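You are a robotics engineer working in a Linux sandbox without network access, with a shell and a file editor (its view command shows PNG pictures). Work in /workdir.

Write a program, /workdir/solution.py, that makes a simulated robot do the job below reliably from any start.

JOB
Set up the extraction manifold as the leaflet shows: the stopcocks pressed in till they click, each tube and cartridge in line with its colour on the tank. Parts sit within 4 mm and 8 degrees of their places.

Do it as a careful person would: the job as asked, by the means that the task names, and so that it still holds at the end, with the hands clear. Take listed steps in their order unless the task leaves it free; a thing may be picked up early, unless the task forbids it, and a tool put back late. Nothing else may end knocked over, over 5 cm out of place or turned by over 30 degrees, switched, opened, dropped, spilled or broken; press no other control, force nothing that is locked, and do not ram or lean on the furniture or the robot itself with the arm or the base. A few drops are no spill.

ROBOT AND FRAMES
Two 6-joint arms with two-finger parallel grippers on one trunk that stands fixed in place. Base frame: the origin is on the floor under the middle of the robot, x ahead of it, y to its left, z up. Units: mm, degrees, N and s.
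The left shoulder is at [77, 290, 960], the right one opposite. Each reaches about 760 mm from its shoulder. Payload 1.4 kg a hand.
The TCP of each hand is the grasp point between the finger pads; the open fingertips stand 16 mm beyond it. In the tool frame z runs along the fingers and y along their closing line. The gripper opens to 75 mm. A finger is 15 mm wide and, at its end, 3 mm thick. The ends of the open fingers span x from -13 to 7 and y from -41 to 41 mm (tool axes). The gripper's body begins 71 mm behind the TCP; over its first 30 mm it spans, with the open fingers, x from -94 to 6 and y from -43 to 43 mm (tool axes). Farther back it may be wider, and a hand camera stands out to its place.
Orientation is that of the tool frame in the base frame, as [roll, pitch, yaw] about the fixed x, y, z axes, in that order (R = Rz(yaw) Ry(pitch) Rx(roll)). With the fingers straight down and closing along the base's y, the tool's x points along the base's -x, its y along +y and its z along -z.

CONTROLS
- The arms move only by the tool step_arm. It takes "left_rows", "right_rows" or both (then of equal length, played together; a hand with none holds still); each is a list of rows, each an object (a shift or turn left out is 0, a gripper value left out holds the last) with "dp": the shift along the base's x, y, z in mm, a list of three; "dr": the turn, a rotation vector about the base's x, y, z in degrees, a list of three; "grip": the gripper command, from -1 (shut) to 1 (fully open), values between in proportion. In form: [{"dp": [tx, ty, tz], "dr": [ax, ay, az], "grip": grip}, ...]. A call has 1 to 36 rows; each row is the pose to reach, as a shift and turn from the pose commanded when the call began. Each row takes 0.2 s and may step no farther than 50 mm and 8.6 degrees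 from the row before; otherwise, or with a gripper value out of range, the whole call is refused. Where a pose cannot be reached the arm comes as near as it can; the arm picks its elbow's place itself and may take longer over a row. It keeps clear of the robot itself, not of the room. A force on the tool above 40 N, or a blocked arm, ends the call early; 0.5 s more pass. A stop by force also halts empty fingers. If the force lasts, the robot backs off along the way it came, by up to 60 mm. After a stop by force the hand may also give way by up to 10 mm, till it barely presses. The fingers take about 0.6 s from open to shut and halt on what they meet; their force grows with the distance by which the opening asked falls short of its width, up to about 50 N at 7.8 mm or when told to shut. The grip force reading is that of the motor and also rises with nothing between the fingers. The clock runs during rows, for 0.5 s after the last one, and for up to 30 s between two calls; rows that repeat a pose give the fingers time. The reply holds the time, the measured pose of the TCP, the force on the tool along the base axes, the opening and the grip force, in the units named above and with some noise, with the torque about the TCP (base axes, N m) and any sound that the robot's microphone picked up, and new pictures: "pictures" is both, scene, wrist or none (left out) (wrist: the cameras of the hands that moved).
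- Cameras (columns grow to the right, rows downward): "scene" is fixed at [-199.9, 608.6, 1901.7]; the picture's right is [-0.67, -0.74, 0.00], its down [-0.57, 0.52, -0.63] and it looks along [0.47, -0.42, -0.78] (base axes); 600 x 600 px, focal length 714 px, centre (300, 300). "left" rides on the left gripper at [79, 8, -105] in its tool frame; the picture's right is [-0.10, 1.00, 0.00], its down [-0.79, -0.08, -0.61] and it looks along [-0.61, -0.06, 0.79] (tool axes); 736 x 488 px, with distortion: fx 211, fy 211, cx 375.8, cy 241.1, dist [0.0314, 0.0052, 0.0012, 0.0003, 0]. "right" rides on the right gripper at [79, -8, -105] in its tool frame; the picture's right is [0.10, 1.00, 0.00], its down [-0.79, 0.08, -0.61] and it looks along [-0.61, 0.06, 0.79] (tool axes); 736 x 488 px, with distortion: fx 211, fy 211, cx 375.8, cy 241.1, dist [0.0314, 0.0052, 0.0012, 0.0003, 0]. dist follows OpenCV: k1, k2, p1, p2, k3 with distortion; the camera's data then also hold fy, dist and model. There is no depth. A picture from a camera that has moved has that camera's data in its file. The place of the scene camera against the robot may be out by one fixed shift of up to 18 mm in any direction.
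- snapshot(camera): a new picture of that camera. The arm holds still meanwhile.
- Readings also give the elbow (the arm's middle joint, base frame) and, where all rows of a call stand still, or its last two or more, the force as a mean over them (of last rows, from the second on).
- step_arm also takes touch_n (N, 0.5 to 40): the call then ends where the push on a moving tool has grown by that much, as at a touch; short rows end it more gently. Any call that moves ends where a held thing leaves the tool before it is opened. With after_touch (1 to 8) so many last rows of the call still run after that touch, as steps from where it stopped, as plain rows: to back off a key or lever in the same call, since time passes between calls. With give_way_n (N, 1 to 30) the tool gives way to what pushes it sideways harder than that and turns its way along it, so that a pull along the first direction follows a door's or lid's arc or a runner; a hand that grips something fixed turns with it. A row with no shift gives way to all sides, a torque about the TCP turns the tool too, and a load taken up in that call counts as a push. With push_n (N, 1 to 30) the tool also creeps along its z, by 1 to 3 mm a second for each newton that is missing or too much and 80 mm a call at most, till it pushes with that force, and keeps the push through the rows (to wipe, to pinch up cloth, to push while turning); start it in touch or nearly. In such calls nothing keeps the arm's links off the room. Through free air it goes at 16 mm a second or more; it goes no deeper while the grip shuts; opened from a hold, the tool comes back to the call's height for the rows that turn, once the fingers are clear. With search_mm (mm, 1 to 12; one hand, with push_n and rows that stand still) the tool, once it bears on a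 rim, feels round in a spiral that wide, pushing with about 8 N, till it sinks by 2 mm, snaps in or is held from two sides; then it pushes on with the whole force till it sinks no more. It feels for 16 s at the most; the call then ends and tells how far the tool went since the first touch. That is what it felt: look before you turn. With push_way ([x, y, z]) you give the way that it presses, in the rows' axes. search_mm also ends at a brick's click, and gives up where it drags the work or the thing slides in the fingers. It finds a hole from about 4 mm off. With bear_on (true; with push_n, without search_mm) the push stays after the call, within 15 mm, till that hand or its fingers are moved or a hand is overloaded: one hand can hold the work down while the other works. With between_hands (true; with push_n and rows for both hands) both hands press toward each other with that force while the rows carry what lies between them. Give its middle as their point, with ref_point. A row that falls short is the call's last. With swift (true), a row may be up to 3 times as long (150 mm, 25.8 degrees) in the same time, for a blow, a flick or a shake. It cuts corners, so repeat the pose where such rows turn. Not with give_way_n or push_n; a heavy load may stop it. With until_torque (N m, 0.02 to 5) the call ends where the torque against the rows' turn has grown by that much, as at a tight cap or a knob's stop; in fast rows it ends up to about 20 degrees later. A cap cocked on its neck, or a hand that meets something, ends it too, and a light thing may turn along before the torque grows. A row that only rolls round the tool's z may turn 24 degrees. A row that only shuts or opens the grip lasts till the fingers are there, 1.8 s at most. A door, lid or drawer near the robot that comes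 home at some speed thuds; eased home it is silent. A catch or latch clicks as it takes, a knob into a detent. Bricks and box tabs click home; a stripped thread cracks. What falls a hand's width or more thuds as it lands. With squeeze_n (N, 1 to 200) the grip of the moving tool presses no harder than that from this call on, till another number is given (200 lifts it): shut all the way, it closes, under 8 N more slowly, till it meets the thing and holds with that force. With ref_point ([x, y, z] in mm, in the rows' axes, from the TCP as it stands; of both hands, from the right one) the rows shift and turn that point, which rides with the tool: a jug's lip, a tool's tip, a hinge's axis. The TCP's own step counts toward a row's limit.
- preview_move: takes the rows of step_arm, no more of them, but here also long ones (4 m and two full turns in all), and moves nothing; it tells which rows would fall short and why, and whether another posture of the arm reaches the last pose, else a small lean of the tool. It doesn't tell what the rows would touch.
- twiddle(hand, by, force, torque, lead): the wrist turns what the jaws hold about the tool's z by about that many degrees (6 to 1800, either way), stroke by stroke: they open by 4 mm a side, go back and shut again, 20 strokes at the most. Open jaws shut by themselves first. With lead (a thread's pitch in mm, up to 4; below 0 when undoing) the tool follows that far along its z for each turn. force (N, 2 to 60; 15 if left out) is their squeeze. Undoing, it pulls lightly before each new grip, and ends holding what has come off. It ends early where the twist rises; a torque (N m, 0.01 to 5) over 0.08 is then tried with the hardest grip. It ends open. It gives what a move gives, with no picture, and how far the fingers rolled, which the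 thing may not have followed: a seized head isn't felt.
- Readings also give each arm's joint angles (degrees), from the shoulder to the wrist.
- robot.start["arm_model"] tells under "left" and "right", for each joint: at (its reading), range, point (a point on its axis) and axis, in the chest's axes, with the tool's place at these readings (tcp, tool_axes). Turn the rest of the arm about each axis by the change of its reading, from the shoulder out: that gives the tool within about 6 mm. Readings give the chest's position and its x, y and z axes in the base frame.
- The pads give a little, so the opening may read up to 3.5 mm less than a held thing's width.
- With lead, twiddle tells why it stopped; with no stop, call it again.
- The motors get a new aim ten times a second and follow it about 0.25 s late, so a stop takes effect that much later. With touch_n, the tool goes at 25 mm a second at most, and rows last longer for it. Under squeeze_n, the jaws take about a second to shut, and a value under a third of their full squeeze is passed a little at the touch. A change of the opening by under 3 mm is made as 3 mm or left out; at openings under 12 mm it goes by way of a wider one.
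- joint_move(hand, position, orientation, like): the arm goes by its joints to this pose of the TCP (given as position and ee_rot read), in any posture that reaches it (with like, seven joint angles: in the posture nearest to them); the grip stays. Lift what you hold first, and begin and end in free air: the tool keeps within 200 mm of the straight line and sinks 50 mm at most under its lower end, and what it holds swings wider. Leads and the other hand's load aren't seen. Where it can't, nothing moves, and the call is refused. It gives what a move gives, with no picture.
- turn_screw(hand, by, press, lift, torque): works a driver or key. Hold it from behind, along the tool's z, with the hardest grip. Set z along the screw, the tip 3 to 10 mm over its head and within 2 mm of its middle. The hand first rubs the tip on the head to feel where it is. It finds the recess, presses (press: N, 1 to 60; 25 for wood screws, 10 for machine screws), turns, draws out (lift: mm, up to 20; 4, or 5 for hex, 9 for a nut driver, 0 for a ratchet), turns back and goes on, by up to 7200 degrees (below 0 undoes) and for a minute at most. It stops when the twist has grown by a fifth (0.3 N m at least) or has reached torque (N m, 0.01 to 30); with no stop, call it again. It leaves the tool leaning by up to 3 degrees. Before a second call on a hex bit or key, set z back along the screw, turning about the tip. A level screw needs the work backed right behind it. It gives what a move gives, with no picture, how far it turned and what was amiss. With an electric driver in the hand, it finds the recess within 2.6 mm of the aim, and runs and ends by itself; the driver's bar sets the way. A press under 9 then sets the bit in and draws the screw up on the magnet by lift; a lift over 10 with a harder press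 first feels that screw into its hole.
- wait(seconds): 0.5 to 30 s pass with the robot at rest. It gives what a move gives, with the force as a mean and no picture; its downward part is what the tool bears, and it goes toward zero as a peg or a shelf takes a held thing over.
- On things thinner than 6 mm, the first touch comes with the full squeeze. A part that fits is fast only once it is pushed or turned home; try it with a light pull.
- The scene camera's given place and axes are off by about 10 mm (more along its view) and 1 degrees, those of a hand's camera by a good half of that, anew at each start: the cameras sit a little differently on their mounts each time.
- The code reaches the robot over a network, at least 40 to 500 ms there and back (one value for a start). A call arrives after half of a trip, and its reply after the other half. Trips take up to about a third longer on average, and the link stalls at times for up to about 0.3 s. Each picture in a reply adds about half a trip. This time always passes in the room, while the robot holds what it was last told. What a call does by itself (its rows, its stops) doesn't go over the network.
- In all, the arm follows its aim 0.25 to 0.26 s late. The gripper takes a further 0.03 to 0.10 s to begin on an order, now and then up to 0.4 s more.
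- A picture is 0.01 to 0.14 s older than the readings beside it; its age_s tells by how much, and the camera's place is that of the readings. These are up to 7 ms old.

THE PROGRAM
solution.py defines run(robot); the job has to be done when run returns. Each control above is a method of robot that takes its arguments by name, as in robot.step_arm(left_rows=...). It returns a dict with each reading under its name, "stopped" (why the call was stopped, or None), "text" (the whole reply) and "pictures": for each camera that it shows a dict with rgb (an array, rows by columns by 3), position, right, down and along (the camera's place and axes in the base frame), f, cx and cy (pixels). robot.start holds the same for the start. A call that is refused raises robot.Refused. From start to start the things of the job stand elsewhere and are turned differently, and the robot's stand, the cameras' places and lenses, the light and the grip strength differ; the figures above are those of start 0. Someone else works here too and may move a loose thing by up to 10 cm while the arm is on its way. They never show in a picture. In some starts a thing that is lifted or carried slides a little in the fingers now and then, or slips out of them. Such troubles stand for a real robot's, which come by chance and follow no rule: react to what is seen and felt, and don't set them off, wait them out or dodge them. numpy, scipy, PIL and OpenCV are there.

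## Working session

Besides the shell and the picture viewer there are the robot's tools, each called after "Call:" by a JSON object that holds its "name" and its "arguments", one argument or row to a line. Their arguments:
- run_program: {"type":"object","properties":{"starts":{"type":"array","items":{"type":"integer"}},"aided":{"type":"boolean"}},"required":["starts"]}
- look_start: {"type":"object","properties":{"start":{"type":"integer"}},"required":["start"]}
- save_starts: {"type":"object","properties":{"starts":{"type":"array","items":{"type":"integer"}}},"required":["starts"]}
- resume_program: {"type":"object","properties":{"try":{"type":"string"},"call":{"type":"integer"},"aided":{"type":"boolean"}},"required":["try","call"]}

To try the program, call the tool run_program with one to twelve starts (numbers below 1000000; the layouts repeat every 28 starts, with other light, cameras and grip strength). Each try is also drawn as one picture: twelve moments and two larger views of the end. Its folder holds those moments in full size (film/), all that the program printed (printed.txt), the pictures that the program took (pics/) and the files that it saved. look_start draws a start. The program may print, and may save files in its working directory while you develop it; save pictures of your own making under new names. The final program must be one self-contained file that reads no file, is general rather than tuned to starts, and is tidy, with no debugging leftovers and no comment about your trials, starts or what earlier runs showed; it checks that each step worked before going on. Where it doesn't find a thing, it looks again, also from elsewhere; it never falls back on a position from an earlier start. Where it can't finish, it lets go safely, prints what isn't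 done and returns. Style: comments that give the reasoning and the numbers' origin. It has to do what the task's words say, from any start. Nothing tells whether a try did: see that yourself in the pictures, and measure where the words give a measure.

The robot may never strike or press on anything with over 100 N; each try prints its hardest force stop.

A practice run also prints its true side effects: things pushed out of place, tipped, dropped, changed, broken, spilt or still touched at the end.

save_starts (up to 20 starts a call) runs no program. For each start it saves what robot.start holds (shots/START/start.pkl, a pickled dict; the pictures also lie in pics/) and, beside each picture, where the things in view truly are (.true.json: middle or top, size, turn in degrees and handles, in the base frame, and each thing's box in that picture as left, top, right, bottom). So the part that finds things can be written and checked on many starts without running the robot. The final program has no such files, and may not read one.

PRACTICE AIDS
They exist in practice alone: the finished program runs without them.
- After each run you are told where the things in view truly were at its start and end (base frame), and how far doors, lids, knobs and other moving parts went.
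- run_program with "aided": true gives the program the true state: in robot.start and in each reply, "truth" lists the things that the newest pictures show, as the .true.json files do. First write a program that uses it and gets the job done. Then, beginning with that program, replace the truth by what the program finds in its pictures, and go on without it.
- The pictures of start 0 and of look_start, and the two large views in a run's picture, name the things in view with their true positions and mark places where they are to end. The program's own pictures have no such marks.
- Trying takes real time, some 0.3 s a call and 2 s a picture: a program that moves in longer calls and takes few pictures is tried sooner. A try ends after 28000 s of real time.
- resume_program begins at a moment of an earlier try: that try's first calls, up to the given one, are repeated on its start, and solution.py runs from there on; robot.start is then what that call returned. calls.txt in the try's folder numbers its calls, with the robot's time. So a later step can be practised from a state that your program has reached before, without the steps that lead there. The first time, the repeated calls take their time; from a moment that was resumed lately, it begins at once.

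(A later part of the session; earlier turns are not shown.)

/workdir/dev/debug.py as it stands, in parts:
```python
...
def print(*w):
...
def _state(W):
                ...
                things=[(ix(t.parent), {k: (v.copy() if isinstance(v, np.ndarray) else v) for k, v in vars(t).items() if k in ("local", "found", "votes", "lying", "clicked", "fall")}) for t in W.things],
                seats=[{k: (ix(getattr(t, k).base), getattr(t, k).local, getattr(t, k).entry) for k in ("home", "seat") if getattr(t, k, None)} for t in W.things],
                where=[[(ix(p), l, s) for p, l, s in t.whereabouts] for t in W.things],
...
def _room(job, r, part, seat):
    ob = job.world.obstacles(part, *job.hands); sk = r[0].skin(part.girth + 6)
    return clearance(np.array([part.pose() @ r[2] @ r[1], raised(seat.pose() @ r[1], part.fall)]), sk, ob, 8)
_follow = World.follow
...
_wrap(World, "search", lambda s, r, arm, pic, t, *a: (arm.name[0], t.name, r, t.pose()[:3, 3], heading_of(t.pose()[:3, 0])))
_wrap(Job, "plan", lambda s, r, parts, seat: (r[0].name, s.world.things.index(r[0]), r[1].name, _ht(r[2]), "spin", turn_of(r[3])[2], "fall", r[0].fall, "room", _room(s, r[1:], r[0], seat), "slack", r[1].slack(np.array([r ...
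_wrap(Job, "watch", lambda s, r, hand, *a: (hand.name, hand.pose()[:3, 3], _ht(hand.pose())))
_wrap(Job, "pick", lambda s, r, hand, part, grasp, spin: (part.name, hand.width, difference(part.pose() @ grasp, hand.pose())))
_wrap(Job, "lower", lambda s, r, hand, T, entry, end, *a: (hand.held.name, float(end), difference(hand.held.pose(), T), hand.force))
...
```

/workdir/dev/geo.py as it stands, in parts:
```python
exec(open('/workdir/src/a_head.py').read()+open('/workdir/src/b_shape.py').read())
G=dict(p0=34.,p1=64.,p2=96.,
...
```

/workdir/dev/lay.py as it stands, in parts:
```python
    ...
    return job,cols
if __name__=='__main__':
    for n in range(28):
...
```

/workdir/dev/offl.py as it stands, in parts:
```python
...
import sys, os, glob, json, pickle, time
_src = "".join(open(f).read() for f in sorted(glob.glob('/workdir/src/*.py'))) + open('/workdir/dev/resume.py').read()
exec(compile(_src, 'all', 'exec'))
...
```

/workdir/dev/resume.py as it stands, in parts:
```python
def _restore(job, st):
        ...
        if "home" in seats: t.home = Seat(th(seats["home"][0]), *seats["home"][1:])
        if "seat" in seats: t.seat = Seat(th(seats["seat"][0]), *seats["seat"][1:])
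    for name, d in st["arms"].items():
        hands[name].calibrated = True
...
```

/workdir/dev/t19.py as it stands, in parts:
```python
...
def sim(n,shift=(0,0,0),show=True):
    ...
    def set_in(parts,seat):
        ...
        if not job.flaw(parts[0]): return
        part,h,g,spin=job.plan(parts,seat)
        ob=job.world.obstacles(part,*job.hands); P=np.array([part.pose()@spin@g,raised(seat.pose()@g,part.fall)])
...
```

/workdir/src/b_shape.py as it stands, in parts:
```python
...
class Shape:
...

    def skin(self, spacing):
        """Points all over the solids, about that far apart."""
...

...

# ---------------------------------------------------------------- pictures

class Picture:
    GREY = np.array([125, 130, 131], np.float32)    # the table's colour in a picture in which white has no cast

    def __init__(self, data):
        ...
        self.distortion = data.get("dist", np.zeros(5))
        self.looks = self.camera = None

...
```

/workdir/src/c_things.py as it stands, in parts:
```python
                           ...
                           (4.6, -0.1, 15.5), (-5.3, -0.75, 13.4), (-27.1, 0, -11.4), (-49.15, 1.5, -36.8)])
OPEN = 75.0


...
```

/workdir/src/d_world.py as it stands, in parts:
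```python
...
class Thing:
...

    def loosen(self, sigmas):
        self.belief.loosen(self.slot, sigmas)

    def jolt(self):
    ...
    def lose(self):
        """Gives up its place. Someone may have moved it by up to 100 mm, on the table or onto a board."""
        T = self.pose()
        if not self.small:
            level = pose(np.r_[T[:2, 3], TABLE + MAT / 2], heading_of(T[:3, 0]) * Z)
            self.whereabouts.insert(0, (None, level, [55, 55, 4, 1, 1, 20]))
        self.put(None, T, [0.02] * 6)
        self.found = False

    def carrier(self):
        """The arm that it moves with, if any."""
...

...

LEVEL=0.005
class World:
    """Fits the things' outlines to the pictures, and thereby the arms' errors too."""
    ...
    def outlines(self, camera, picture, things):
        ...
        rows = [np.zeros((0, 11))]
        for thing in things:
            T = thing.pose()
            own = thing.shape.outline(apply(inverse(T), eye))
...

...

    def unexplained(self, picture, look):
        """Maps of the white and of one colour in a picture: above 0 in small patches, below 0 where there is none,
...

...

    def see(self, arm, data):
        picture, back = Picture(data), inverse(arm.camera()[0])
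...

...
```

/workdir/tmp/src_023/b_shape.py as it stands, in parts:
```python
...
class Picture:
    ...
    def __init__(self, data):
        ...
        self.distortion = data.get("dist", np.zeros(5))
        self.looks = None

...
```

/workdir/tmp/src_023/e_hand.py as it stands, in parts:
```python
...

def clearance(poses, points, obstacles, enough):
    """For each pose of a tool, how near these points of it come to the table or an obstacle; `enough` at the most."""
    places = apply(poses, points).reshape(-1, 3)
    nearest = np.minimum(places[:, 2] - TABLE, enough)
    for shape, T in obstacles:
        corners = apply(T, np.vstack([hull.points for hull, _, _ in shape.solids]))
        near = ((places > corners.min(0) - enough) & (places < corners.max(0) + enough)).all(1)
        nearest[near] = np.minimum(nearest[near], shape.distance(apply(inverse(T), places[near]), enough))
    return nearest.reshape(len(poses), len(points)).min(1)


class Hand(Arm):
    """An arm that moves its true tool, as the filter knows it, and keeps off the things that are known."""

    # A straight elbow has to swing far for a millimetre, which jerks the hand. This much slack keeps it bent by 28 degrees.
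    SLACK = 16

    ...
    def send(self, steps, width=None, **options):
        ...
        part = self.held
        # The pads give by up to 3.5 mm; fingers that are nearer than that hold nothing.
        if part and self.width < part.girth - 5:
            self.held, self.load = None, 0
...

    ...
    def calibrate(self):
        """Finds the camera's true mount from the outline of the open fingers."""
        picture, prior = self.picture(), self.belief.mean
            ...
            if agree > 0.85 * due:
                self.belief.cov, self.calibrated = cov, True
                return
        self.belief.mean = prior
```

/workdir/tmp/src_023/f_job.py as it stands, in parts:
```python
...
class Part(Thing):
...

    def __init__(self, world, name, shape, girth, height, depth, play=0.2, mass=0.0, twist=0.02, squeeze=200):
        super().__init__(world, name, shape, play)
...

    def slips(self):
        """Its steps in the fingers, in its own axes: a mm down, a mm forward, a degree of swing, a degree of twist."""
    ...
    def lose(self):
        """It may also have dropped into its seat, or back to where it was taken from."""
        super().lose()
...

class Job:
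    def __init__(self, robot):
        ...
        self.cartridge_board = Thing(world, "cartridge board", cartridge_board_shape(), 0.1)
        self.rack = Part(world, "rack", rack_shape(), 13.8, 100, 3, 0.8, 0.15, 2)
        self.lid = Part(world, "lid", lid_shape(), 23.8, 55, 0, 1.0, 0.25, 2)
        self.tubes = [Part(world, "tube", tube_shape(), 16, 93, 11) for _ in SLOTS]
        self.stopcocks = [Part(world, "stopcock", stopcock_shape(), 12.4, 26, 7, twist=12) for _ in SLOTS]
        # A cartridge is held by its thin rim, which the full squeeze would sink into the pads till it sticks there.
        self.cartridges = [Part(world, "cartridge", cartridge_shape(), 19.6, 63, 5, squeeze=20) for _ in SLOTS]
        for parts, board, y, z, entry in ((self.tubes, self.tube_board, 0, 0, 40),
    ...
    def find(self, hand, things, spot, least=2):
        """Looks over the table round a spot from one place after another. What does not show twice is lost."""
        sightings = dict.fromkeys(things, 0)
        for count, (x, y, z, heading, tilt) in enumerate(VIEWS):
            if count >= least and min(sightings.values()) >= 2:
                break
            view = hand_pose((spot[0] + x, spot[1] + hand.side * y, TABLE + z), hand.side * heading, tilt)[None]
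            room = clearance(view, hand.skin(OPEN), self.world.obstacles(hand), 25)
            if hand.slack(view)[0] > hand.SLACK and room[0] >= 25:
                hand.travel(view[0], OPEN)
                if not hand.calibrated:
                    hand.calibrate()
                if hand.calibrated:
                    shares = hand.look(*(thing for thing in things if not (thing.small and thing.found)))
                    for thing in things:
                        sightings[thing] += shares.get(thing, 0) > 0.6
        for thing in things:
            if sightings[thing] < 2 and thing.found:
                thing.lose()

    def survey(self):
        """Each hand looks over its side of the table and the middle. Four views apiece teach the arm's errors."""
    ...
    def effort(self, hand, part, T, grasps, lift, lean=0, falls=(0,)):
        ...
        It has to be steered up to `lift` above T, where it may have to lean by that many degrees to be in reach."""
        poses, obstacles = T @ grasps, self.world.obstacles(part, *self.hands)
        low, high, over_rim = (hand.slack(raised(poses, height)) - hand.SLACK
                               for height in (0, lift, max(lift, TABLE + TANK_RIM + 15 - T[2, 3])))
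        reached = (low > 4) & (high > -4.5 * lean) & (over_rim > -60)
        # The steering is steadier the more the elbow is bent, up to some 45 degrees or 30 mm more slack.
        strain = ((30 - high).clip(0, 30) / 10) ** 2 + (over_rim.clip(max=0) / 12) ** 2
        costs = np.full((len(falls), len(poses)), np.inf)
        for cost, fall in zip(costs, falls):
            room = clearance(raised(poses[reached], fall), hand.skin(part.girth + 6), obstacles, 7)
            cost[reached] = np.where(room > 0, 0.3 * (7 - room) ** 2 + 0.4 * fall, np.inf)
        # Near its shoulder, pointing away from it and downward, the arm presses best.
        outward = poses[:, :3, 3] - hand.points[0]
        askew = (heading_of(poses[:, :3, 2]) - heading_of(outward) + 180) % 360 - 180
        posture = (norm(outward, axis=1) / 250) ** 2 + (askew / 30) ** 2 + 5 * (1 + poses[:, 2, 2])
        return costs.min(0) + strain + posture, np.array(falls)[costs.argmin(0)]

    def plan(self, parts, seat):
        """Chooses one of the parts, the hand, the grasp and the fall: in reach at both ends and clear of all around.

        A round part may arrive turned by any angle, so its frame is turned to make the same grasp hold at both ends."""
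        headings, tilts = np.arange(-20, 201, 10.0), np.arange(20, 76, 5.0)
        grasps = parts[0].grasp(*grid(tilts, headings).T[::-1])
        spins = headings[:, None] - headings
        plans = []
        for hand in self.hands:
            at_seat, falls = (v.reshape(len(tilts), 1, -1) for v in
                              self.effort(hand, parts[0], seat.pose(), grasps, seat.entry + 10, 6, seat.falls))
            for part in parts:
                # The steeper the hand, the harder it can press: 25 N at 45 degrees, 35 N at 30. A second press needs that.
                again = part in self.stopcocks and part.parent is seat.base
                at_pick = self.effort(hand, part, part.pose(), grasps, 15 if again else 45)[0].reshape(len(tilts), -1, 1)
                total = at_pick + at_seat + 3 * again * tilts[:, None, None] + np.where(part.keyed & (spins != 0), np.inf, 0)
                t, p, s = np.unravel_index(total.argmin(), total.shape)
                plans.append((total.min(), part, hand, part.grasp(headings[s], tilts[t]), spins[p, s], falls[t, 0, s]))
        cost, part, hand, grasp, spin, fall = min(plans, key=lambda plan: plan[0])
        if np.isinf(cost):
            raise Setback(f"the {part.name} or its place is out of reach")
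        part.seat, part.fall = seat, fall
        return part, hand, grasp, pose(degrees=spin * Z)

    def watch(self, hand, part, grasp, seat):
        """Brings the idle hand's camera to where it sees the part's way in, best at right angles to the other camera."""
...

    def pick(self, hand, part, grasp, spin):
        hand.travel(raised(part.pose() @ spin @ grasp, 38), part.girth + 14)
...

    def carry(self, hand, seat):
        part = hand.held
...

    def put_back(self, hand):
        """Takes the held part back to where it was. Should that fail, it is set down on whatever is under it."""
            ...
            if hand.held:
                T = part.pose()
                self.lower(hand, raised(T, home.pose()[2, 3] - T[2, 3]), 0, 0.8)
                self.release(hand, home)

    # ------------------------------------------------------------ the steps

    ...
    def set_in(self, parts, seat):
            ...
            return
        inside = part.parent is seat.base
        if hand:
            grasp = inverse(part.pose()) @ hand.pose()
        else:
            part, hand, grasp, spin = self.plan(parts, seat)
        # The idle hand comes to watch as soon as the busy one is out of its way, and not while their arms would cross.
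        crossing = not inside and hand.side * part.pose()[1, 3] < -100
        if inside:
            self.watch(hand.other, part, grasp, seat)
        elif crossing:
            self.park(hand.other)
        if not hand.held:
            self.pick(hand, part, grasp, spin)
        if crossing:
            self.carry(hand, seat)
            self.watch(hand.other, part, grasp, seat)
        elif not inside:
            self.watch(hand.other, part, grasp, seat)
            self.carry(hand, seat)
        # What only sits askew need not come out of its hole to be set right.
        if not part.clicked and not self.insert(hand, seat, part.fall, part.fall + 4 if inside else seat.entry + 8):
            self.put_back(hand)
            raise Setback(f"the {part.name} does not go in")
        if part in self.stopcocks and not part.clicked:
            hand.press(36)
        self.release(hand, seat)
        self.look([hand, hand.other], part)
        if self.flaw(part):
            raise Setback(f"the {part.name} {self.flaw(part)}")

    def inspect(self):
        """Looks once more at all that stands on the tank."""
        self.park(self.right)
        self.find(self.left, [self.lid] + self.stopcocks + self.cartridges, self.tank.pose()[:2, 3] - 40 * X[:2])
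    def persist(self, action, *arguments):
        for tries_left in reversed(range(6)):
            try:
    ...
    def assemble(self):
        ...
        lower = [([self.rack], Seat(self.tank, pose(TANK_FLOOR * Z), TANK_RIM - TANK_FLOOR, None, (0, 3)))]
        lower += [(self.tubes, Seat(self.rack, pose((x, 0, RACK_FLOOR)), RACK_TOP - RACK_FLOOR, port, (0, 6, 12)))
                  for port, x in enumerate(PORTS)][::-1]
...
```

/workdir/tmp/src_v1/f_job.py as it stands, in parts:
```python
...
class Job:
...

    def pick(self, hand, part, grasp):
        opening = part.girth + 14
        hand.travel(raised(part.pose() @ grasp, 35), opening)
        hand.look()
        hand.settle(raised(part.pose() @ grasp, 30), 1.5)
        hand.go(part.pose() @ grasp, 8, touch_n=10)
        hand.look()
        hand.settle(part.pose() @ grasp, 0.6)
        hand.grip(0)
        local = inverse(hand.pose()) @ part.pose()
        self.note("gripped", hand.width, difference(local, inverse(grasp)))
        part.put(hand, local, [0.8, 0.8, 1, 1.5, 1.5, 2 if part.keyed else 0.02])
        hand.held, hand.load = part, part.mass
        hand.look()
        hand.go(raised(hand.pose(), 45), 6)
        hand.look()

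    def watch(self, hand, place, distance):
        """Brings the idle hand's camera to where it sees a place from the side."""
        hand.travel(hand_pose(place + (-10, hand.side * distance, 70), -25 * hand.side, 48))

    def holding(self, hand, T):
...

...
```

```bash
cd /workdir/dev; export OMP_NUM_THREADS=1 OPENBLAS_NUM_THREADS=1; cat > /tmp/e1.py <<'EOF'
import sys; sys.path.insert(0,'/workdir/dev')
from ed import *
cut('src/d_world.py','''    def unexplained(self''','''    def see(self, arm, data):''','')
sub('src/d_world.py','LEVEL=0.005\n','')
sub('src/b_shape.py','self.looks = self.camera = None','self.looks = None')
cut('src/e_hand.py','def clearance(','class Hand(','')
sub('src/b_shape.py','''

# ---------------------------------------------------------------- pictures
''','''

def clearance(poses, points, obstacles, enough):
    """For each pose of a body, how near these points of it come to the table or an obstacle; `enough` at the most."""
    places = apply(poses, points).reshape(-1, 3)
    nearest = np.minimum(places[:, 2] - TABLE, enough)
    for shape, T in obstacles:
        corners = apply(T, shape.corners())
        near = ((places > corners.min(0) - enough) & (places < corners.max(0) + enough)).all(1)
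        nearest[near] = np.minimum(nearest[near], shape.distance(apply(inverse(T), places[near]), enough))
    return nearest.reshape(len(poses), len(points)).min(1)


# ---------------------------------------------------------------- pictures
''')
sub('src/b_shape.py','''    def skin(self, spacing):''','''    def corners(self):
        return np.vstack([hull.points for hull, _, _ in self.solids])

    def skin(self, spacing):''')
s=open('/workdir/src/d_world.py').read().rstrip('\n')
s+='''


class Hunt:
    """The search for a small part that has fallen and may lie any way up, in all the pictures taken since."""

    def __init__(self, world, part, spot):
        self.world, self.part, self.views = world, part, []
        (self.mark, look, _), = part.shape.marks
        self.look = look if look == RED else part.colour()
        # From the bench's front edge to the leaflet, and up to the top of the lid.
        self.places = grid(np.arange(280, 650, 4.0), spot[1] + np.arange(-280, 281, 4.0), TABLE + np.arange(2, 160, 4.0))

    def add(self, picture, camera):
        """Maps what is pale and what has the part's colour: above 0 in small patches, below 0 where there is none,
        and 0 in large areas and wherever something known may account for it or hide it."""
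        # A tube's milky glass is but a third lighter than the table.
        pale = np.clip(((picture.rgb / picture.GREY).min(2) - 1.1) / 0.3, 0, 1)
        pale, colour = (cv2.GaussianBlur(look, (0, 0), 1) - 0.6 * cv2.GaussianBlur(look, (0, 0), 15) - 0.4
                        for look in (pale, picture.looks[self.look]))
        for shape, T in self.world.obstacles():
            coloured = any(look <= COLOURED and sign > 0 for _, look, sign in shape.marks)
            for hull, _, opaque in shape.solids:
                seen = apply(inverse(camera) @ T, hull.points)
                if opaque and apply(T, hull.points)[:, 2].max() > TABLE + MAT + 3 and seen[:, 2].min() > 20:
                    outline = cv2.convexHull(picture.pixels(seen).round().astype(np.int32))
                    mask = cv2.dilate(cv2.fillConvexPoly(np.zeros(pale.shape, np.uint8), outline, 1), None) > 0
                    # A colour in front of something white still counts.
                    pale[mask], colour[mask] = 0, 0 if coloured else colour[mask].clip(0)
        self.views.append((picture, camera, np.array([pale, colour])))

    def readings(self, places, layers):
        """For each view, its eye and what its maps have at these places: layer 0 for pale, 1 for the colour."""
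        for picture, camera, maps in self.views:
            pixels = picture.pixels(apply(inverse(camera), places))
            column, row = np.moveaxis(np.clip(pixels.round(), 0, picture.size - 1).astype(int), -1, 0)
            yield camera[:3, 3], picture.shows(pixels) * maps[layers, row, column]

    def score(self, poses, count):
        """How much of the maps the part would cover in these poses, reckoned on so many patches of it."""
        shape = self.part.shape
        points, normals, solids = shape.patches(count, self.world.random)
        places, layers = apply(poses, points), (solids == 0).astype(int)
        # A patch counts by the area that it turns to the eye. The coloured piece counts as much as all the rest.
        cover = sum(values * (unit(apply(inverse(poses), [eye]))[:, 0] @ normals.T).clip(0)
                    for eye, values in self.readings(places, layers)) @ (1 / np.bincount(layers)[layers]) / len(self.views)
        # The true pose covers some 0.1. Beside that: it is inside nothing, it rests low, and most likely it lies level.
        spine = np.outer(np.linspace(12, shape.corners()[:, 2].max(), 6), Z)
        return (cover + 0.005 * clearance(poses, spine, self.world.obstacles(), 4)
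                - 0.0002 * places[..., 2].mean(1) + 0.01 * np.exp(-(poses[:, 2, 2] / 0.1) ** 2))

    def best(self):
        """Its likeliest pose, or None. Its colour is where lines of sight meet; from there ever fewer poses climb."""
        random, colour = self.world.random, sum(values for _, values in self.readings(self.places, 1))
        places = self.places[np.argsort(-colour)[:min((colour > 0.6).sum(), 1000)]]
        if not len(places):
            return None
        poses = pose(random.choice(places, 3000), Rotation.random(3000, random).as_rotvec(degrees=True))
        for count, size in zip(np.geomspace(3000, 10, 25).astype(int), np.geomspace(24, 1.5, 25)):
            steps = random.normal(size=(int(60 / count ** 0.5) + 2, count, 6)) * size * (0.13, 0.13, 0.13, 1, 1, 1)
            trials = moved(poses[:count], steps)
            # End for end it looks much the same, so that is tried too.
            trials[0], trials[-1] = poses[:count], trials[-1] @ pose(degrees=180 * Y)
            scores = self.score(trials.reshape(-1, 4, 4) @ pose(-self.mark), int(4000 / count ** 0.5)).reshape(-1, count)
            poses = trials[scores.argmax(0), np.arange(count)][np.argsort(-scores.max(0))]
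        return poses[0] @ pose(-self.mark)

'''
open('/workdir/src/d_world.py','w').write(s)
cut('src/d_world.py','''        """Gives up its place. Someone''','''    def carrier(self):''','''        """Gives up its place. Someone may have moved it by up to 100 mm, on the table or onto a board."""
        T = self.pose()
        level = pose(np.r_[T[:2, 3], TABLE + MAT / 2], heading_of(T[:3, 0]) * Z)
        self.whereabouts.insert(0, (None, level, [55, 55, 4, 1, 1, 20]))
        self.put(None, T, [0.02] * 6)
        self.found = False

''')
# ---- job
cut('src/f_job.py','''    def __init__(self, world, name, shape, girth''','''    def slips(self):''','''    def __init__(self, world, name, shape, girth, height, depth, edge=None, play=0.2, mass=0.0, twist=0.02, squeeze=200):
        super().__init__(world, name, shape, play)
        self.girth = girth      # the diameter of the gripped piece
        self.height = height    # where the tool's axis crosses the part's
        self.depth = depth      # how far beyond the TCP that is
        self.edge = edge        # where along it the fingertips begin when it is taken as it has fallen
        self.mass, self.squeeze = mass, squeeze
        self.twist = twist      # by how many degrees the fingers may turn it as they close or open
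        self.keyed = twist > 1  # whether that turn shows, and so matters
        self.home = self.seat = None    # where it was taken from, and where it is to end
        self.goal = None        # where it is to go next: its seat, unless no one grasp takes it there
        self.fall = 0           # how far above that it is to be let go
        self.clicked = False

    def fallen(self):
        return self.small and not self.parent

    def sits_in(self, seat):
        """Whether it is in that seat, or only so far off that it can be set right where it is."""
        return bool(seat.base) and self.parent is seat.base and norm(difference(self.pose(), seat.pose())[3:]) < 20

    def grasp(self, heading, tilt):
        """The tool in the part's frame."""
        return hand_pose(self.height * Z, heading, tilt) @ pose(-self.depth * Z)

    def adapt(self, grasps, T):
        """The grasps as they are made at T. On a fallen part they are drawn back till the fingertips just clear what
        it lies on, and are shifted along it, off a stopcock's handle and a cartridge's rim."""
        if not self.fallen():
            return grasps
        poses, floor = T @ grasps, apply(T, self.shape.corners())[:, 2].min()
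        lack = (floor + 0.7 - apply(poses, FINGERTIP)[..., 2].min(1)).clip(0)
        grasps = grasps @ pose(np.outer(lack / poses[:, 2, 2].clip(max=-0.5), Z))
        return raised(grasps, self.edge - apply(grasps, FINGERTIP)[..., 2].min(1))

''')
cut('src/f_job.py','''        """It may also have dropped''','''class Job:''','''        """It may also have dropped into its seat, or back to where it was taken from, turned any way."""
        carried = self.carrier()
        super().lose()
        if self.small:
            self.whereabouts = []
            if not carried:
                self.suspect(self.local)
        sigmas = [0.5, 0.5, 2, 1, 1, 90 if self.keyed else 0.02] if self.small else [12, 12, 8, 4, 3, 8]
        for seat in (self.home, self.seat):
            if seat and seat.base and norm((seat.pose() - self.local)[:2, 3]) < 30:
                self.whereabouts.insert(0, (seat.base, seat.local, sigmas))

    def suspect(self, T):
        """Notes a pose in which a small part may lie or lean. A picture has yet to bear it out."""
        self.whereabouts.insert(0, (None, T, [2, 2, 2, 5, 5, self.twist]))


# Where a hand looks from, as x, y and z from a spot on the table, heading and tilt; y and heading count outward.
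VIEWS = [(-115, 0, 230, 0, 20), (-90, 90, 190, 15, 15), (-90, -170, 200, -30, 30), (-40, -40, 190, 15, 35),
         (-130, -50, 280, 0, 15), (-110, -150, 280, 0, 30), (-110, 120, 260, 0, 30), (10, 30, 260, 0, 25)]
# The camera looks 37 degrees ahead of the fingers, so to see behind and between things they point straight down.
STEEP_VIEWS = [(0, 0, 180, 0, 0), (-10, 130, 170, 0, 0), (-10, -130, 170, -20, 0), (90, 0, 200, 0, -5), (-60, 0, 150, 0, 20)]


''')
sub('src/f_job.py','13.8, 100, 3, 0.8, 0.15, 2)','13.8, 100, 3, play=0.8, mass=0.15, twist=2)')
sub('src/f_job.py','23.8, 55, 0, 1.0, 0.25, 2)','23.8, 55, 0, play=1.0, mass=0.25, twist=2)')
sub('src/f_job.py','16, 93, 11)','16, 93, 11, 83)')
sub('src/f_job.py','12.4, 26, 7, twist=12)','12.4, 26, 7, 25.3, twist=12)')
sub('src/f_job.py','19.6, 63, 5, squeeze=20)','19.6, 63, 5, 43, squeeze=20)')
sub('src/c_things.py','''OPEN = 75.0
''','''FINGERTIP = np.array([(6.5, 0, 16), (-8, 0, 16), (6.5, 0, 11), (-11, 0, 11)])     # the corners of its last 5 mm
OPEN = 75.0
''')
cut('src/f_job.py','''        sightings = dict.fromkeys(things, 0)''','''        for thing in things:
            if sightings[thing] < 2''','''        sightings = dict.fromkeys(things, 0)
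        hunts = [Hunt(self.world, thing, spot) for thing in things if thing.small and not thing.found]
        for count, (x, y, z, heading, tilt) in enumerate(STEEP_VIEWS + VIEWS if hunts else VIEWS):
            if count >= least and min(sightings.values()) >= 2:
                break
            view = hand_pose((spot[0] + x, spot[1] + hand.side * y, TABLE + z), hand.side * heading, tilt)[None]
            if hand.slack(view)[0] < hand.SLACK or clearance(view, hand.skin(OPEN), self.world.obstacles(hand), 25)[0] < 25:
                continue
            hand.travel(view[0], OPEN)
            if not hand.calibrated and not hand.calibrate():
                continue
            shares = hand.look(*(thing for thing in things if not (thing.small and thing.found)))
            for thing in things:
                sightings[thing] += shares.get(thing, 0) > 0.6
            for hunt in (hunt for hunt in hunts if not hunt.part.found):
                hunt.add(hand.last, hand.camera()[0])
                if len(hunt.views) >= 3 and (T := hunt.best()) is not None:
                    hunt.part.suspect(T)
''')
sub('src/e_hand.py','''                self.belief.cov, self.calibrated = cov, True
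                return
        self.belief.mean = prior
''','''                self.belief.cov, self.calibrated = cov, True
                return True
        self.belief.mean = prior
        return False
''')
sub('src/e_hand.py','''outline of the open fingers."""''','''outline of the open fingers. Returns whether it has."""''')
cut('src/f_job.py','''        poses, obstacles = T @ grasps''','''    def watch(self''','''        poses, obstacles = T @ grasps, self.world.obstacles(part, *self.hands)
        # The fingers come from above, so they have to close level, give or take 11 degrees.
        reached = (np.abs(poses[:, 2, 1]) < 0.2) & (poses[:, 2, 2] < 0.1)
        low, high, over_rim = slacks = np.full((3, len(poses)), -np.inf)
        for slack, height in zip(slacks, (0, lift, max(lift, TABLE + TANK_RIM + 15 - T[2, 3]))):
            slack[reached] = hand.slack(raised(poses[reached], height)) - hand.SLACK
        reached = (low > 4) & (high > -4.5 * lean) & (over_rim > -60)
        # The steering is steadier the more the elbow is bent, up to some 45 degrees or 30 mm more slack.
        strain = ((30 - high).clip(0, 30) / 10) ** 2 + (over_rim.clip(max=0) / 12) ** 2
        costs = np.full((len(falls), len(poses)), np.inf)
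        for cost, fall in zip(costs, falls):
            room = clearance(raised(poses[reached], fall), hand.skin(part.girth + 6), obstacles, 7)
            cost[reached] = np.where(room > 0, 0.3 * (7 - room) ** 2 + 0.4 * fall, np.inf)
        # Near its shoulder, pointing away from it and downward, the arm presses best.
        outward = poses[:, :3, 3] - hand.points[0]
        askew = (heading_of(poses[:, :3, 1]) - heading_of(outward) + 90) % 360 - 180
        posture = (norm(outward, axis=1) / 250) ** 2 + (askew / 30) ** 2 + 5 * (1 + poses[:, 2, 2]) + (poses[:, 2, 1] / 0.05) ** 2
        return costs.min(0) + strain + posture, np.array(falls)[costs.argmin(0)]

    def ways(self, parts, goal, tilts):
        """For each hand and part the easiest way to a goal, in reach at both ends and clear of all around: its cost,
        the part, the hand, the goal, the grasp, by how much the part arrives turned, and its fall."""
        headings = np.arange(-90, 270, 10.0)
        grasps = parts[0].grasp(*grid(tilts, headings).T[::-1])
        spins = (headings - headings[:, None] + 180) % 360 - 180
        for hand in self.hands:
            at_goal, falls = (v.reshape(len(tilts), 1, -1) for v in self.effort(
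                hand, parts[0], goal.pose(), parts[0].adapt(grasps, goal.pose()), goal.entry + 10, 6, goal.falls))
            for part in parts:
                T, picks = part.pose(), part.adapt(grasps, part.pose())
                # Beside a fallen part the fingertips all but touch the table, so their room is reckoned 5 mm higher.
                at_pick = self.effort(hand, part, T, picks, 15 if part.sits_in(goal) else 45, 0, [5 * part.fallen()])[0]
                total = at_pick.reshape(len(tilts), -1, 1) + at_goal
                if part in self.stopcocks and not part.fallen():
                    # Its handle has to be between the fingers or under them.
                    total[:, (np.abs(headings - 90) > 50) & (np.abs(headings - 90) < 150)] = np.inf
                    # The steeper the hand, the harder it can press: 25 N at 45 degrees, 35 N at 30. A second press needs that.
                    total += 3 * (part.parent is goal.base) * tilts[:, None, None]
                if part.keyed and goal.base:
                    # If need be, a stopcock is set in its port turned, and taken anew from there.
                    total += np.where(spins == 0, 0, 200 + np.abs(spins) / 4 if part.small else np.inf)
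                t, p, s = np.unravel_index(total.argmin(), total.shape)
                yield total.min(), part, hand, goal, picks[t * len(headings) + p], spins[p, s], falls[t, 0, s]

    def lay_bys(self, part):
        """Places on the open table where a part may be laid with its top pointing away from the robot."""
        spots = grid(range(390, 451, 20), range(-160, 161, 20), [TABLE + part.girth / 2])
        room = clearance(pose(spots), grid(*[range(-50, 51, 10)] * 2, [0]), self.world.obstacles(part, *self.hands), 5)
        spot = spots[(room - 0.01 * norm(spots[:, :2] - (410, 0), axis=1)).argmax()]
        return [Seat(None, pose(spot, heading * Z) @ pose(-part.edge * 0.6 * X, 90 * Y), 10, None, (5,))
                for heading in range(-80, 81, 40)]

    def plan(self, parts, seat):
        """Chooses one of the parts, the hand, the grasp, the goal and the fall."""
        fallen = parts[0].fallen()
        best = min(self.ways(parts, seat, np.arange(20, 91 if fallen else 76, 5.0)), key=lambda way: way[0])
        if fallen and np.isinf(best[0]):
            # Only to be laid elsewhere, it may be taken from either end and either way round.
            tilts = np.outer((1, -1), range(45, 136, 15)).ravel()
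            best = min((way for place in self.lay_bys(parts[0]) for way in self.ways(parts, place, tilts)), key=lambda way: way[0])
        cost, part, hand, goal, grasp, spin, fall = best
        if np.isinf(cost):
            raise Setback(f"the {part.name} or its place is out of reach")
        spin = pose(degrees=spin * Z)
        if not part.keyed:
            # A round part's frame may be turned at will.
            part.turn_frame(inverse(spin))
            grasp = spin @ grasp
        elif fallen or turn_of(spin)[2]:
            goal = Seat(goal.base, goal.local @ spin, goal.entry)
        part.seat, part.goal, part.fall = seat, goal, fall
        return part, hand, grasp

''')
sub('src/d_world.py','''    def loosen(self, sigmas):
        self.belief.loosen(self.slot, sigmas)
''','''    def turn_frame(self, turn):
        """Turns the frame of a round thing about its axis. Its doubt is much the same every way round."""
        self.local = self.local @ pose(*self.belief.mean[self.slot].reshape(2, 3)) @ turn
        self.belief.mean[self.slot] = 0
        axes = block_diag(turn[:3, :3], turn[:3, :3])
        self.belief.cov[self.slot] = axes.T @ self.belief.cov[self.slot]
        self.belief.cov[:, self.slot] = self.belief.cov[:, self.slot] @ axes

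    def loosen(self, sigmas):
        self.belief.loosen(self.slot, sigmas)
''')
cut('src/f_job.py','''    def pick(self''','''    def carry(self''','''    def pick(self, hand, part, grasp):
        hand.travel(raised(part.pose() @ grasp, 38), part.girth + 14)
        self.look([hand], part)
        if part.seat.port is not None and part.colour() != self.tank.colour(part.seat.port):
            part.seat = None
            raise Setback(f"seen from near, the {part.name} is {COLOUR_NAMES[part.colour()]}, unlike its label")
        hand.settle(raised(part.pose() @ grasp, 30), 1.5)
        hand.go(raised(part.pose() @ grasp, 1), 6)
        self.look([hand], part)
        hand.settle(part.pose() @ grasp, 0.8)
        hand.grip(0, squeeze_n=part.squeeze)
        # The pads give by about 1 mm, and a cartridge's barrel is 4 mm thinner than its rim.
        if not 0.6 * part.girth < hand.width < part.girth + 2:
            hand.let_go(part)
            part.lose()
            raise Setback(f"the fingers have missed the {part.name}")
        base, T = part.parent, part.pose()
        if base is not part.seat.base or part.small and not part.home.base:
            part.home = Seat(base, inverse(base.pose()) @ T, part.home.entry) if base else Seat(None, T, 10)
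        part.jolt()
        part.pass_to(hand, T)
        hand.held = part
        self.look([hand])

''')
sub('src/e_hand.py','''        # The pads give by up to 3.5 mm; fingers that are nearer than that hold nothing.
        if part and self.width < part.girth - 5:''','''        if part and self.width < part.girth / 2:''')
cut('src/f_job.py','''        inside = part.parent is seat.base
''','''        self.look([hand, hand.other], part)
        if self.flaw''','''        if hand:
            grasp = inverse(part.pose()) @ hand.pose()
        else:
            part, hand, grasp = self.plan(parts, seat)
        goal, inside = part.goal, part.sits_in(part.goal)
        # The idle hand comes to watch as soon as the busy one is out of its way, and not while their arms might cross.
        crossing = not inside and (hand.side * part.pose()[1, 3] < -100 or part.small and part.parent not in self.boards)
        if inside:
            self.watch(hand.other, part, grasp, goal)
        elif crossing:
            self.park(hand.other)
        if not hand.held:
            self.pick(hand, part, grasp)
        if not goal.base:
            self.carry(hand, goal)
            self.set_down(hand, goal)
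            part.lose()
            raise Setback(f"the {part.name} had to be laid elsewhere first")
        if crossing:
            self.carry(hand, goal)
            self.watch(hand.other, part, grasp, goal)
        elif not inside:
            self.watch(hand.other, part, grasp, goal)
            self.carry(hand, goal)
        # What only sits askew need not come out of its hole to be set right.
        if not part.clicked and not self.insert(hand, goal, part.fall, part.fall + 4 if inside else goal.entry + 8):
            self.put_back(hand)
            raise Setback(f"the {part.name} does not go in")
        if part in self.stopcocks and goal is seat and not part.clicked:
            hand.press(36)
        self.release(hand, goal)
''')
sub('src/f_job.py','''        self.rack = Part(''','''        self.boards = [self.tube_board, self.cartridge_board]
        self.rack = Part(''')
cut('src/f_job.py','''                T = part.pose()
                self.lower(hand, raised(T''','''    # ------------------------------------------------------------ the steps''','''                self.set_down(hand, home)

''')
sub('src/f_job.py','''    def put_back(self, hand):''','''    def set_down(self, hand, seat):
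        """Lowers the held part as it is to a seat's level, or till it bears, and lets go."""
        T = hand.held.pose()
        self.lower(hand, raised(T, seat.pose()[2, 3] - T[2, 3]), 0, 0.8)
        self.release(hand, seat)

    def put_back(self, hand):''')
sub('src/f_job.py','port, (0, 6, 12))','port, (0, 6, 12, 20, 30))')
sub('src/f_job.py','reversed(range(6))','reversed(range(10))')
sub('dev/debug.py','''sk = r[0].skin(part.girth + 6)
    return clearance(np.array([part.pose() @ r[2] @ r[1], raised(seat.pose() @ r[1], part.fall)]), sk, ob, 8)''','''sk = r[0].skin(part.girth + 6)
    return clearance(np.array([part.pose() @ r[1], raised(seat.pose() @ r[1], part.fall)]), sk, ob, 8)''')
cut('dev/debug.py','_wrap(Job, "plan"','_wrap(Job, "watch"','''_wrap(Job, "plan", lambda s, r, parts, seat: (r[0].name, s.world.things.index(r[0]), r[1].name, _ht(r[2]), "seat" if r[0].goal is seat else ("turned", int(turn_of(inverse(seat.local) @ r[0].goal.local)[2])) if r[0].goal.base else ("lay", r[0].goal.local[:3, 3], int(heading_of(r[0].goal.local[:3, 2]))), "fall", r[0].fall, "room", _room(s, r[1:], r[0], r[0].goal), "slack", r[1].slack(np.array([r[0].pose() @ r[2], raised(r[0].goal.pose() @ r[2], seat.entry + 10)]))))
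_wrap(Hunt, "best", lambda s, r: (len(s.views), r is not None and (r[:3, 3], r[:3, 2].round(2).tolist(), r[:3, 1].round(2).tolist())))
''')
sub('dev/debug.py','lambda s, r, hand, part, grasp, spin:','lambda s, r, hand, part, grasp:')
sub('dev/debug.py','for k in ("home", "seat") if','for k in ("home", "seat", "goal") if')
sub('dev/resume.py','''        if "seat" in seats: t.seat = Seat(th(seats["seat"][0]), *seats["seat"][1:])
''','''        if "seat" in seats: t.seat = t.goal = Seat(th(seats["seat"][0]), *seats["seat"][1:])
''')
sub('dev/t19.py','part,h,g,spin=job.plan(parts,seat)','part,h,g=job.plan(parts,seat); spin=np.eye(4); assert part.goal is seat')
EOF
python /tmp/e1.py; python -V; cd ..; ./mk.sh; cd dev; python t19.py 0 1 4 9 13
```

```text
Python 3.13.15
1695 solution.py
 0 rR90,50 r4 s32 f3 | t5L0,60 r5 s45 | t2L40,40 r6 s45 f6 | t1L30,25 r5 s51 f20 | s0L50,35 r6 s49 | s1R120,50 r7 s43 | s2R100,50 r7 s48 | s5R100,35 r6 s41 | c2R120,60 r7 s44 | c5R160,65 r7 s36 | c3R160,65 r7 s45 
 1 rR100,50 r3 s42 f3 | t2L30,45 r3 s42 | t5L80,40 r5 s37/11 | t4L100,40 r2 s98 | s0L50,30 r6 s41 | s1R120,50 r7 s42 | s2R100,50 r7 s43 | s5R100,35 r6 s55 | c2R130,60 r7 s43 | c5R160,65 r7 s51 | c3R160,60 r7 s47 
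 4 rR100,40 r6 s38 | t5L0,55 r7 s43 | t2L40,40 r6 s50 f6 | t1L0,30 r5 s49/12 f12 | s0R110,45 r6 s42 | s1R100,45 r6 s51 | s2R100,40 r6 s47 | s5R90,30 r6 s52 | c2R120,50 r7 s42 | c5R160,55 r6 s38 | c0R160,55 r7 s46 
 9 rR160,50 r4 s37 f3 | t5L80,40 r2 s60 | t2L80,35 r7 s46 | t1L100,40 r2 s82 | s0L60,35 r6 s41 | s1R130,60 r5 s44 | s2R120,55 r4 s40 | s5R120,30 r6 s43 | c5R150,70 r7 s44 | c2R160,65 r7 s47 | c3R160,60 r7 s51 
13 rR100,45 r4 s33 | t5L0,55 r7 s53 | t2L50,35 r5 s46 | t1L10,25 r4 s57 f12 | s0L40,35 r6 s42 | s1R110,50 r7 s49 | s2R100,50 r7 s58 | s5R90,35 r6 s51 | c2R130,60 r7 s55 | c5R160,65 r6 s52 | c0R160,60 r7 s44 
66s
```

```bash
cd /workdir/dev; export OMP_NUM_THREADS=1 OPENBLAS_NUM_THREADS=1; python - <<'EOF'
from ed import *
sub('src/f_job.py','0.3 * (7 - room) ** 2 + 0.4 * fall, np.inf)','0.3 * (7 - room) ** 2 + max(0.4 * fall, 3 * (fall - 12)), np.inf)')
EOF
cat > t38.py <<'EOF'
"""offline recovery plans: t38.py kind layout x y  (yaws swept)"""
from lay import *
def trial(kind,n,x,y,yaw,side,port):
    job,cols=layout(n); job.rack.put(job.tank,pose(TANK_FLOOR*Z),[.1]*6)
    if kind!='t':
        job.lid.put(job.tank,pose(LID_SEAT*Z),[.1]*6)
        for p,px in zip(job.tubes,PORTS): p.put(job.rack,pose((px,0,RACK_FLOOR)),[.1]*6)
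    S=[Seat(job.lid,pose((px,0,PORT_TOP-COCK_TIP)),COCK_TIP) for px in PORTS]
    for k in range(port if kind=='s' else 6*(kind=='c')): job.stopcocks[k].put(job.lid,S[k].local,[.1]*6)
    if kind=='s': part,seat=job.stopcocks[port],S[port]
    if kind=='c':
        C=[Seat(s,pose((COCK_TOP-CARTRIDGE_TIP)*Z),CARTRIDGE_TIP,k) for k,s in enumerate(job.stopcocks)]
        for k in range(port): job.cartridges[k].put(C[k].base,C[k].local,[.1]*6)
        part,seat=job.cartridges[port],C[port]
    if kind=='t':
        C=[Seat(job.rack,pose((px,0,RACK_FLOOR)),RACK_TOP-RACK_FLOOR,k,(0,6,12,20,30)) for k,px in enumerate(PORTS)]
        for k in range(port+1,6): job.tubes[k].put(C[k].base,C[k].local,[.1]*6)
        part,seat=job.tubes[port],C[port]
    part.put(None,pose((x,y,TABLE+part.girth/2),yaw*Z)@pose(-part.edge*.6*X,90*Y)@pose(degrees=(90+side*70)*Z),[.1]*6)
    out=[]
    for _ in range(5):
        try: p,h,g=job.plan([part],seat)
        except Setback as e: out.append('FAIL'); break
        a=h.solve(np.array([part.pose()@g,part.goal.pose()@g]))[0]
        out.append('%s%d/%d'%(h.name[0].upper(),*ht(g))+(' lay%d'%heading_of(part.goal.local[:3,2]) if not part.goal.base else '' if part.goal is seat else ' turn%d'%turn_of(part.goal.local)[2])+(' f%d'%part.fall if part.fall else '')+' q%d,%d,%d>%d,%d,%d'%(*a[0,3:],*a[1,3:]))
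        part.put(part.goal.base,part.goal.local,[.1]*6)
        if part.goal is seat: break
    print(kind,n,(x,y),'yaw',yaw,'side',side,'port',port,':',' | '.join(out),flush=True)
if __name__=='__main__':
    kind=sys.argv[1]; n,x,y=map(int,sys.argv[2:5]); t=time.time()
    for k,yaw in enumerate(range(0,360,45)): trial(kind,n,x,y,yaw,(1,-1)[k%2],k%6)
    print('%.0fs'%(time.time()-t))
EOF
python t38.py s 0 390 -90 > /tmp/a.txt & python t38.py s 6 320 -215; wait; cat /tmp/a.txt
```

```text
s 6 (320, -215) yaw 0 side 1 port 0 : R-160/80 turn-59 q42,87,13>-34,83,-1 | L110/30 q48,75,-27>50,106,30
s 6 (320, -215) yaw 45 side -1 port 1 : R-20/80 turn109 q41,93,-19>-16,144,14 | L-60/30 turn119 q49,76,-24>45,81,-14 | L-60/30 turn119 q45,81,-14>45,81,-14 | L-60/30 turn119 q45,81,-14>45,81,-14 | L-60/30 turn119 q45,81,-14>45,81,-14
s 6 (320, -215) yaw 90 side 1 port 2 : R-160/60 turn-50 q47,112,-44>3,70,-12 | L110/35 q36,82,-11>48,112,36
s 6 (320, -215) yaw 135 side -1 port 3 : R-20/75 turn89 q13,105,-94>9,156,37 | R80/55 q27,49,-36>32,132,40
s 6 (320, -215) yaw 180 side 1 port 4 : L-160/50 turn-100 q46,129,-103>28,122,32 | R-120/40 turn-100 q33,78,-13>33,78,-13 | R-120/40 turn-100 q33,78,-13>33,78,-13 | R-120/40 turn-100 q33,78,-13>33,78,-13 | R-120/40 turn-100 q33,78,-13>33,78,-13
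s 6 (320, -215) yaw 225 side -1 port 5 : R-20/90 lay-80 f5 q24,90,-24>51,90,-57 | L-20/90 turn100 q62,90,-35>-64,117,0 | R70/50 q36,49,-44>42,132,49
s 6 (320, -215) yaw 270 side 1 port 0 : R-160/65 turn-50 q18,65,78>0,73,-8 | L110/30 q45,80,-17>50,106,30
s 6 (320, -215) yaw 315 side -1 port 1 : R-20/80 turn109 q33,82,48>-16,144,14 | L-60/30 turn119 q49,76,-24>45,81,-14 | L-60/30 turn119 q45,81,-14>45,81,-14 | L-60/30 turn119 q45,81,-14>45,81,-14 | L-60/30 turn119 q45,81,-14>45,81,-14
34s
s 0 (390, -90) yaw 0 side 1 port 0 : R-160/85 turn-70 q53,87,27>-51,82,0 | L100/20 q59,78,-32>61,102,37
s 0 (390, -90) yaw 45 side -1 port 1 : R-20/90 turn100 q47,90,-10>-52,145,0 | L-60/25 turn80 q49,81,-19>57,73,-39 | L40/35 q59,122,62>31,77,-18
s 0 (390, -90) yaw 90 side 1 port 2 : R-160/80 turn-59 q53,97,-47>-43,62,-5 | L90/30 q45,75,-25>48,107,32
s 0 (390, -90) yaw 135 side -1 port 3 : R-20/65 turn80 q34,115,-82>23,146,45 | R70/45 q34,61,-32>42,123,41
s 0 (390, -90) yaw 180 side 1 port 4 : R-160/90 lay-80 f5 q39,90,30>51,90,-57 | R-160/65 turn-29 q26,65,105>33,29,-53 | R130/35 q39,97,10>42,78,-17
s 0 (390, -90) yaw 225 side -1 port 5 : L-10/80 turn70 q47,102,-74>-46,108,3 | R70/40 q36,67,-29>41,116,36
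s 0 (390, -90) yaw 270 side 1 port 0 : R-160/70 turn-59 q19,70,106>-19,70,-7 | L100/20 q57,82,-22>61,102,37
s 0 (390, -90) yaw 315 side -1 port 1 : L-20/120 lay-40 f5 q13,92,4>4,90,0 | L-20/120 lay-40 f5 q4,90,0>4,90,0 | L-20/120 lay-40 f5 q4,90,0>4,90,0 | L-20/120 lay-40 f5 q4,90,0>4,90,0 | L-20/120 lay-40 f5 q4,90,0>4,90,0
34s
```

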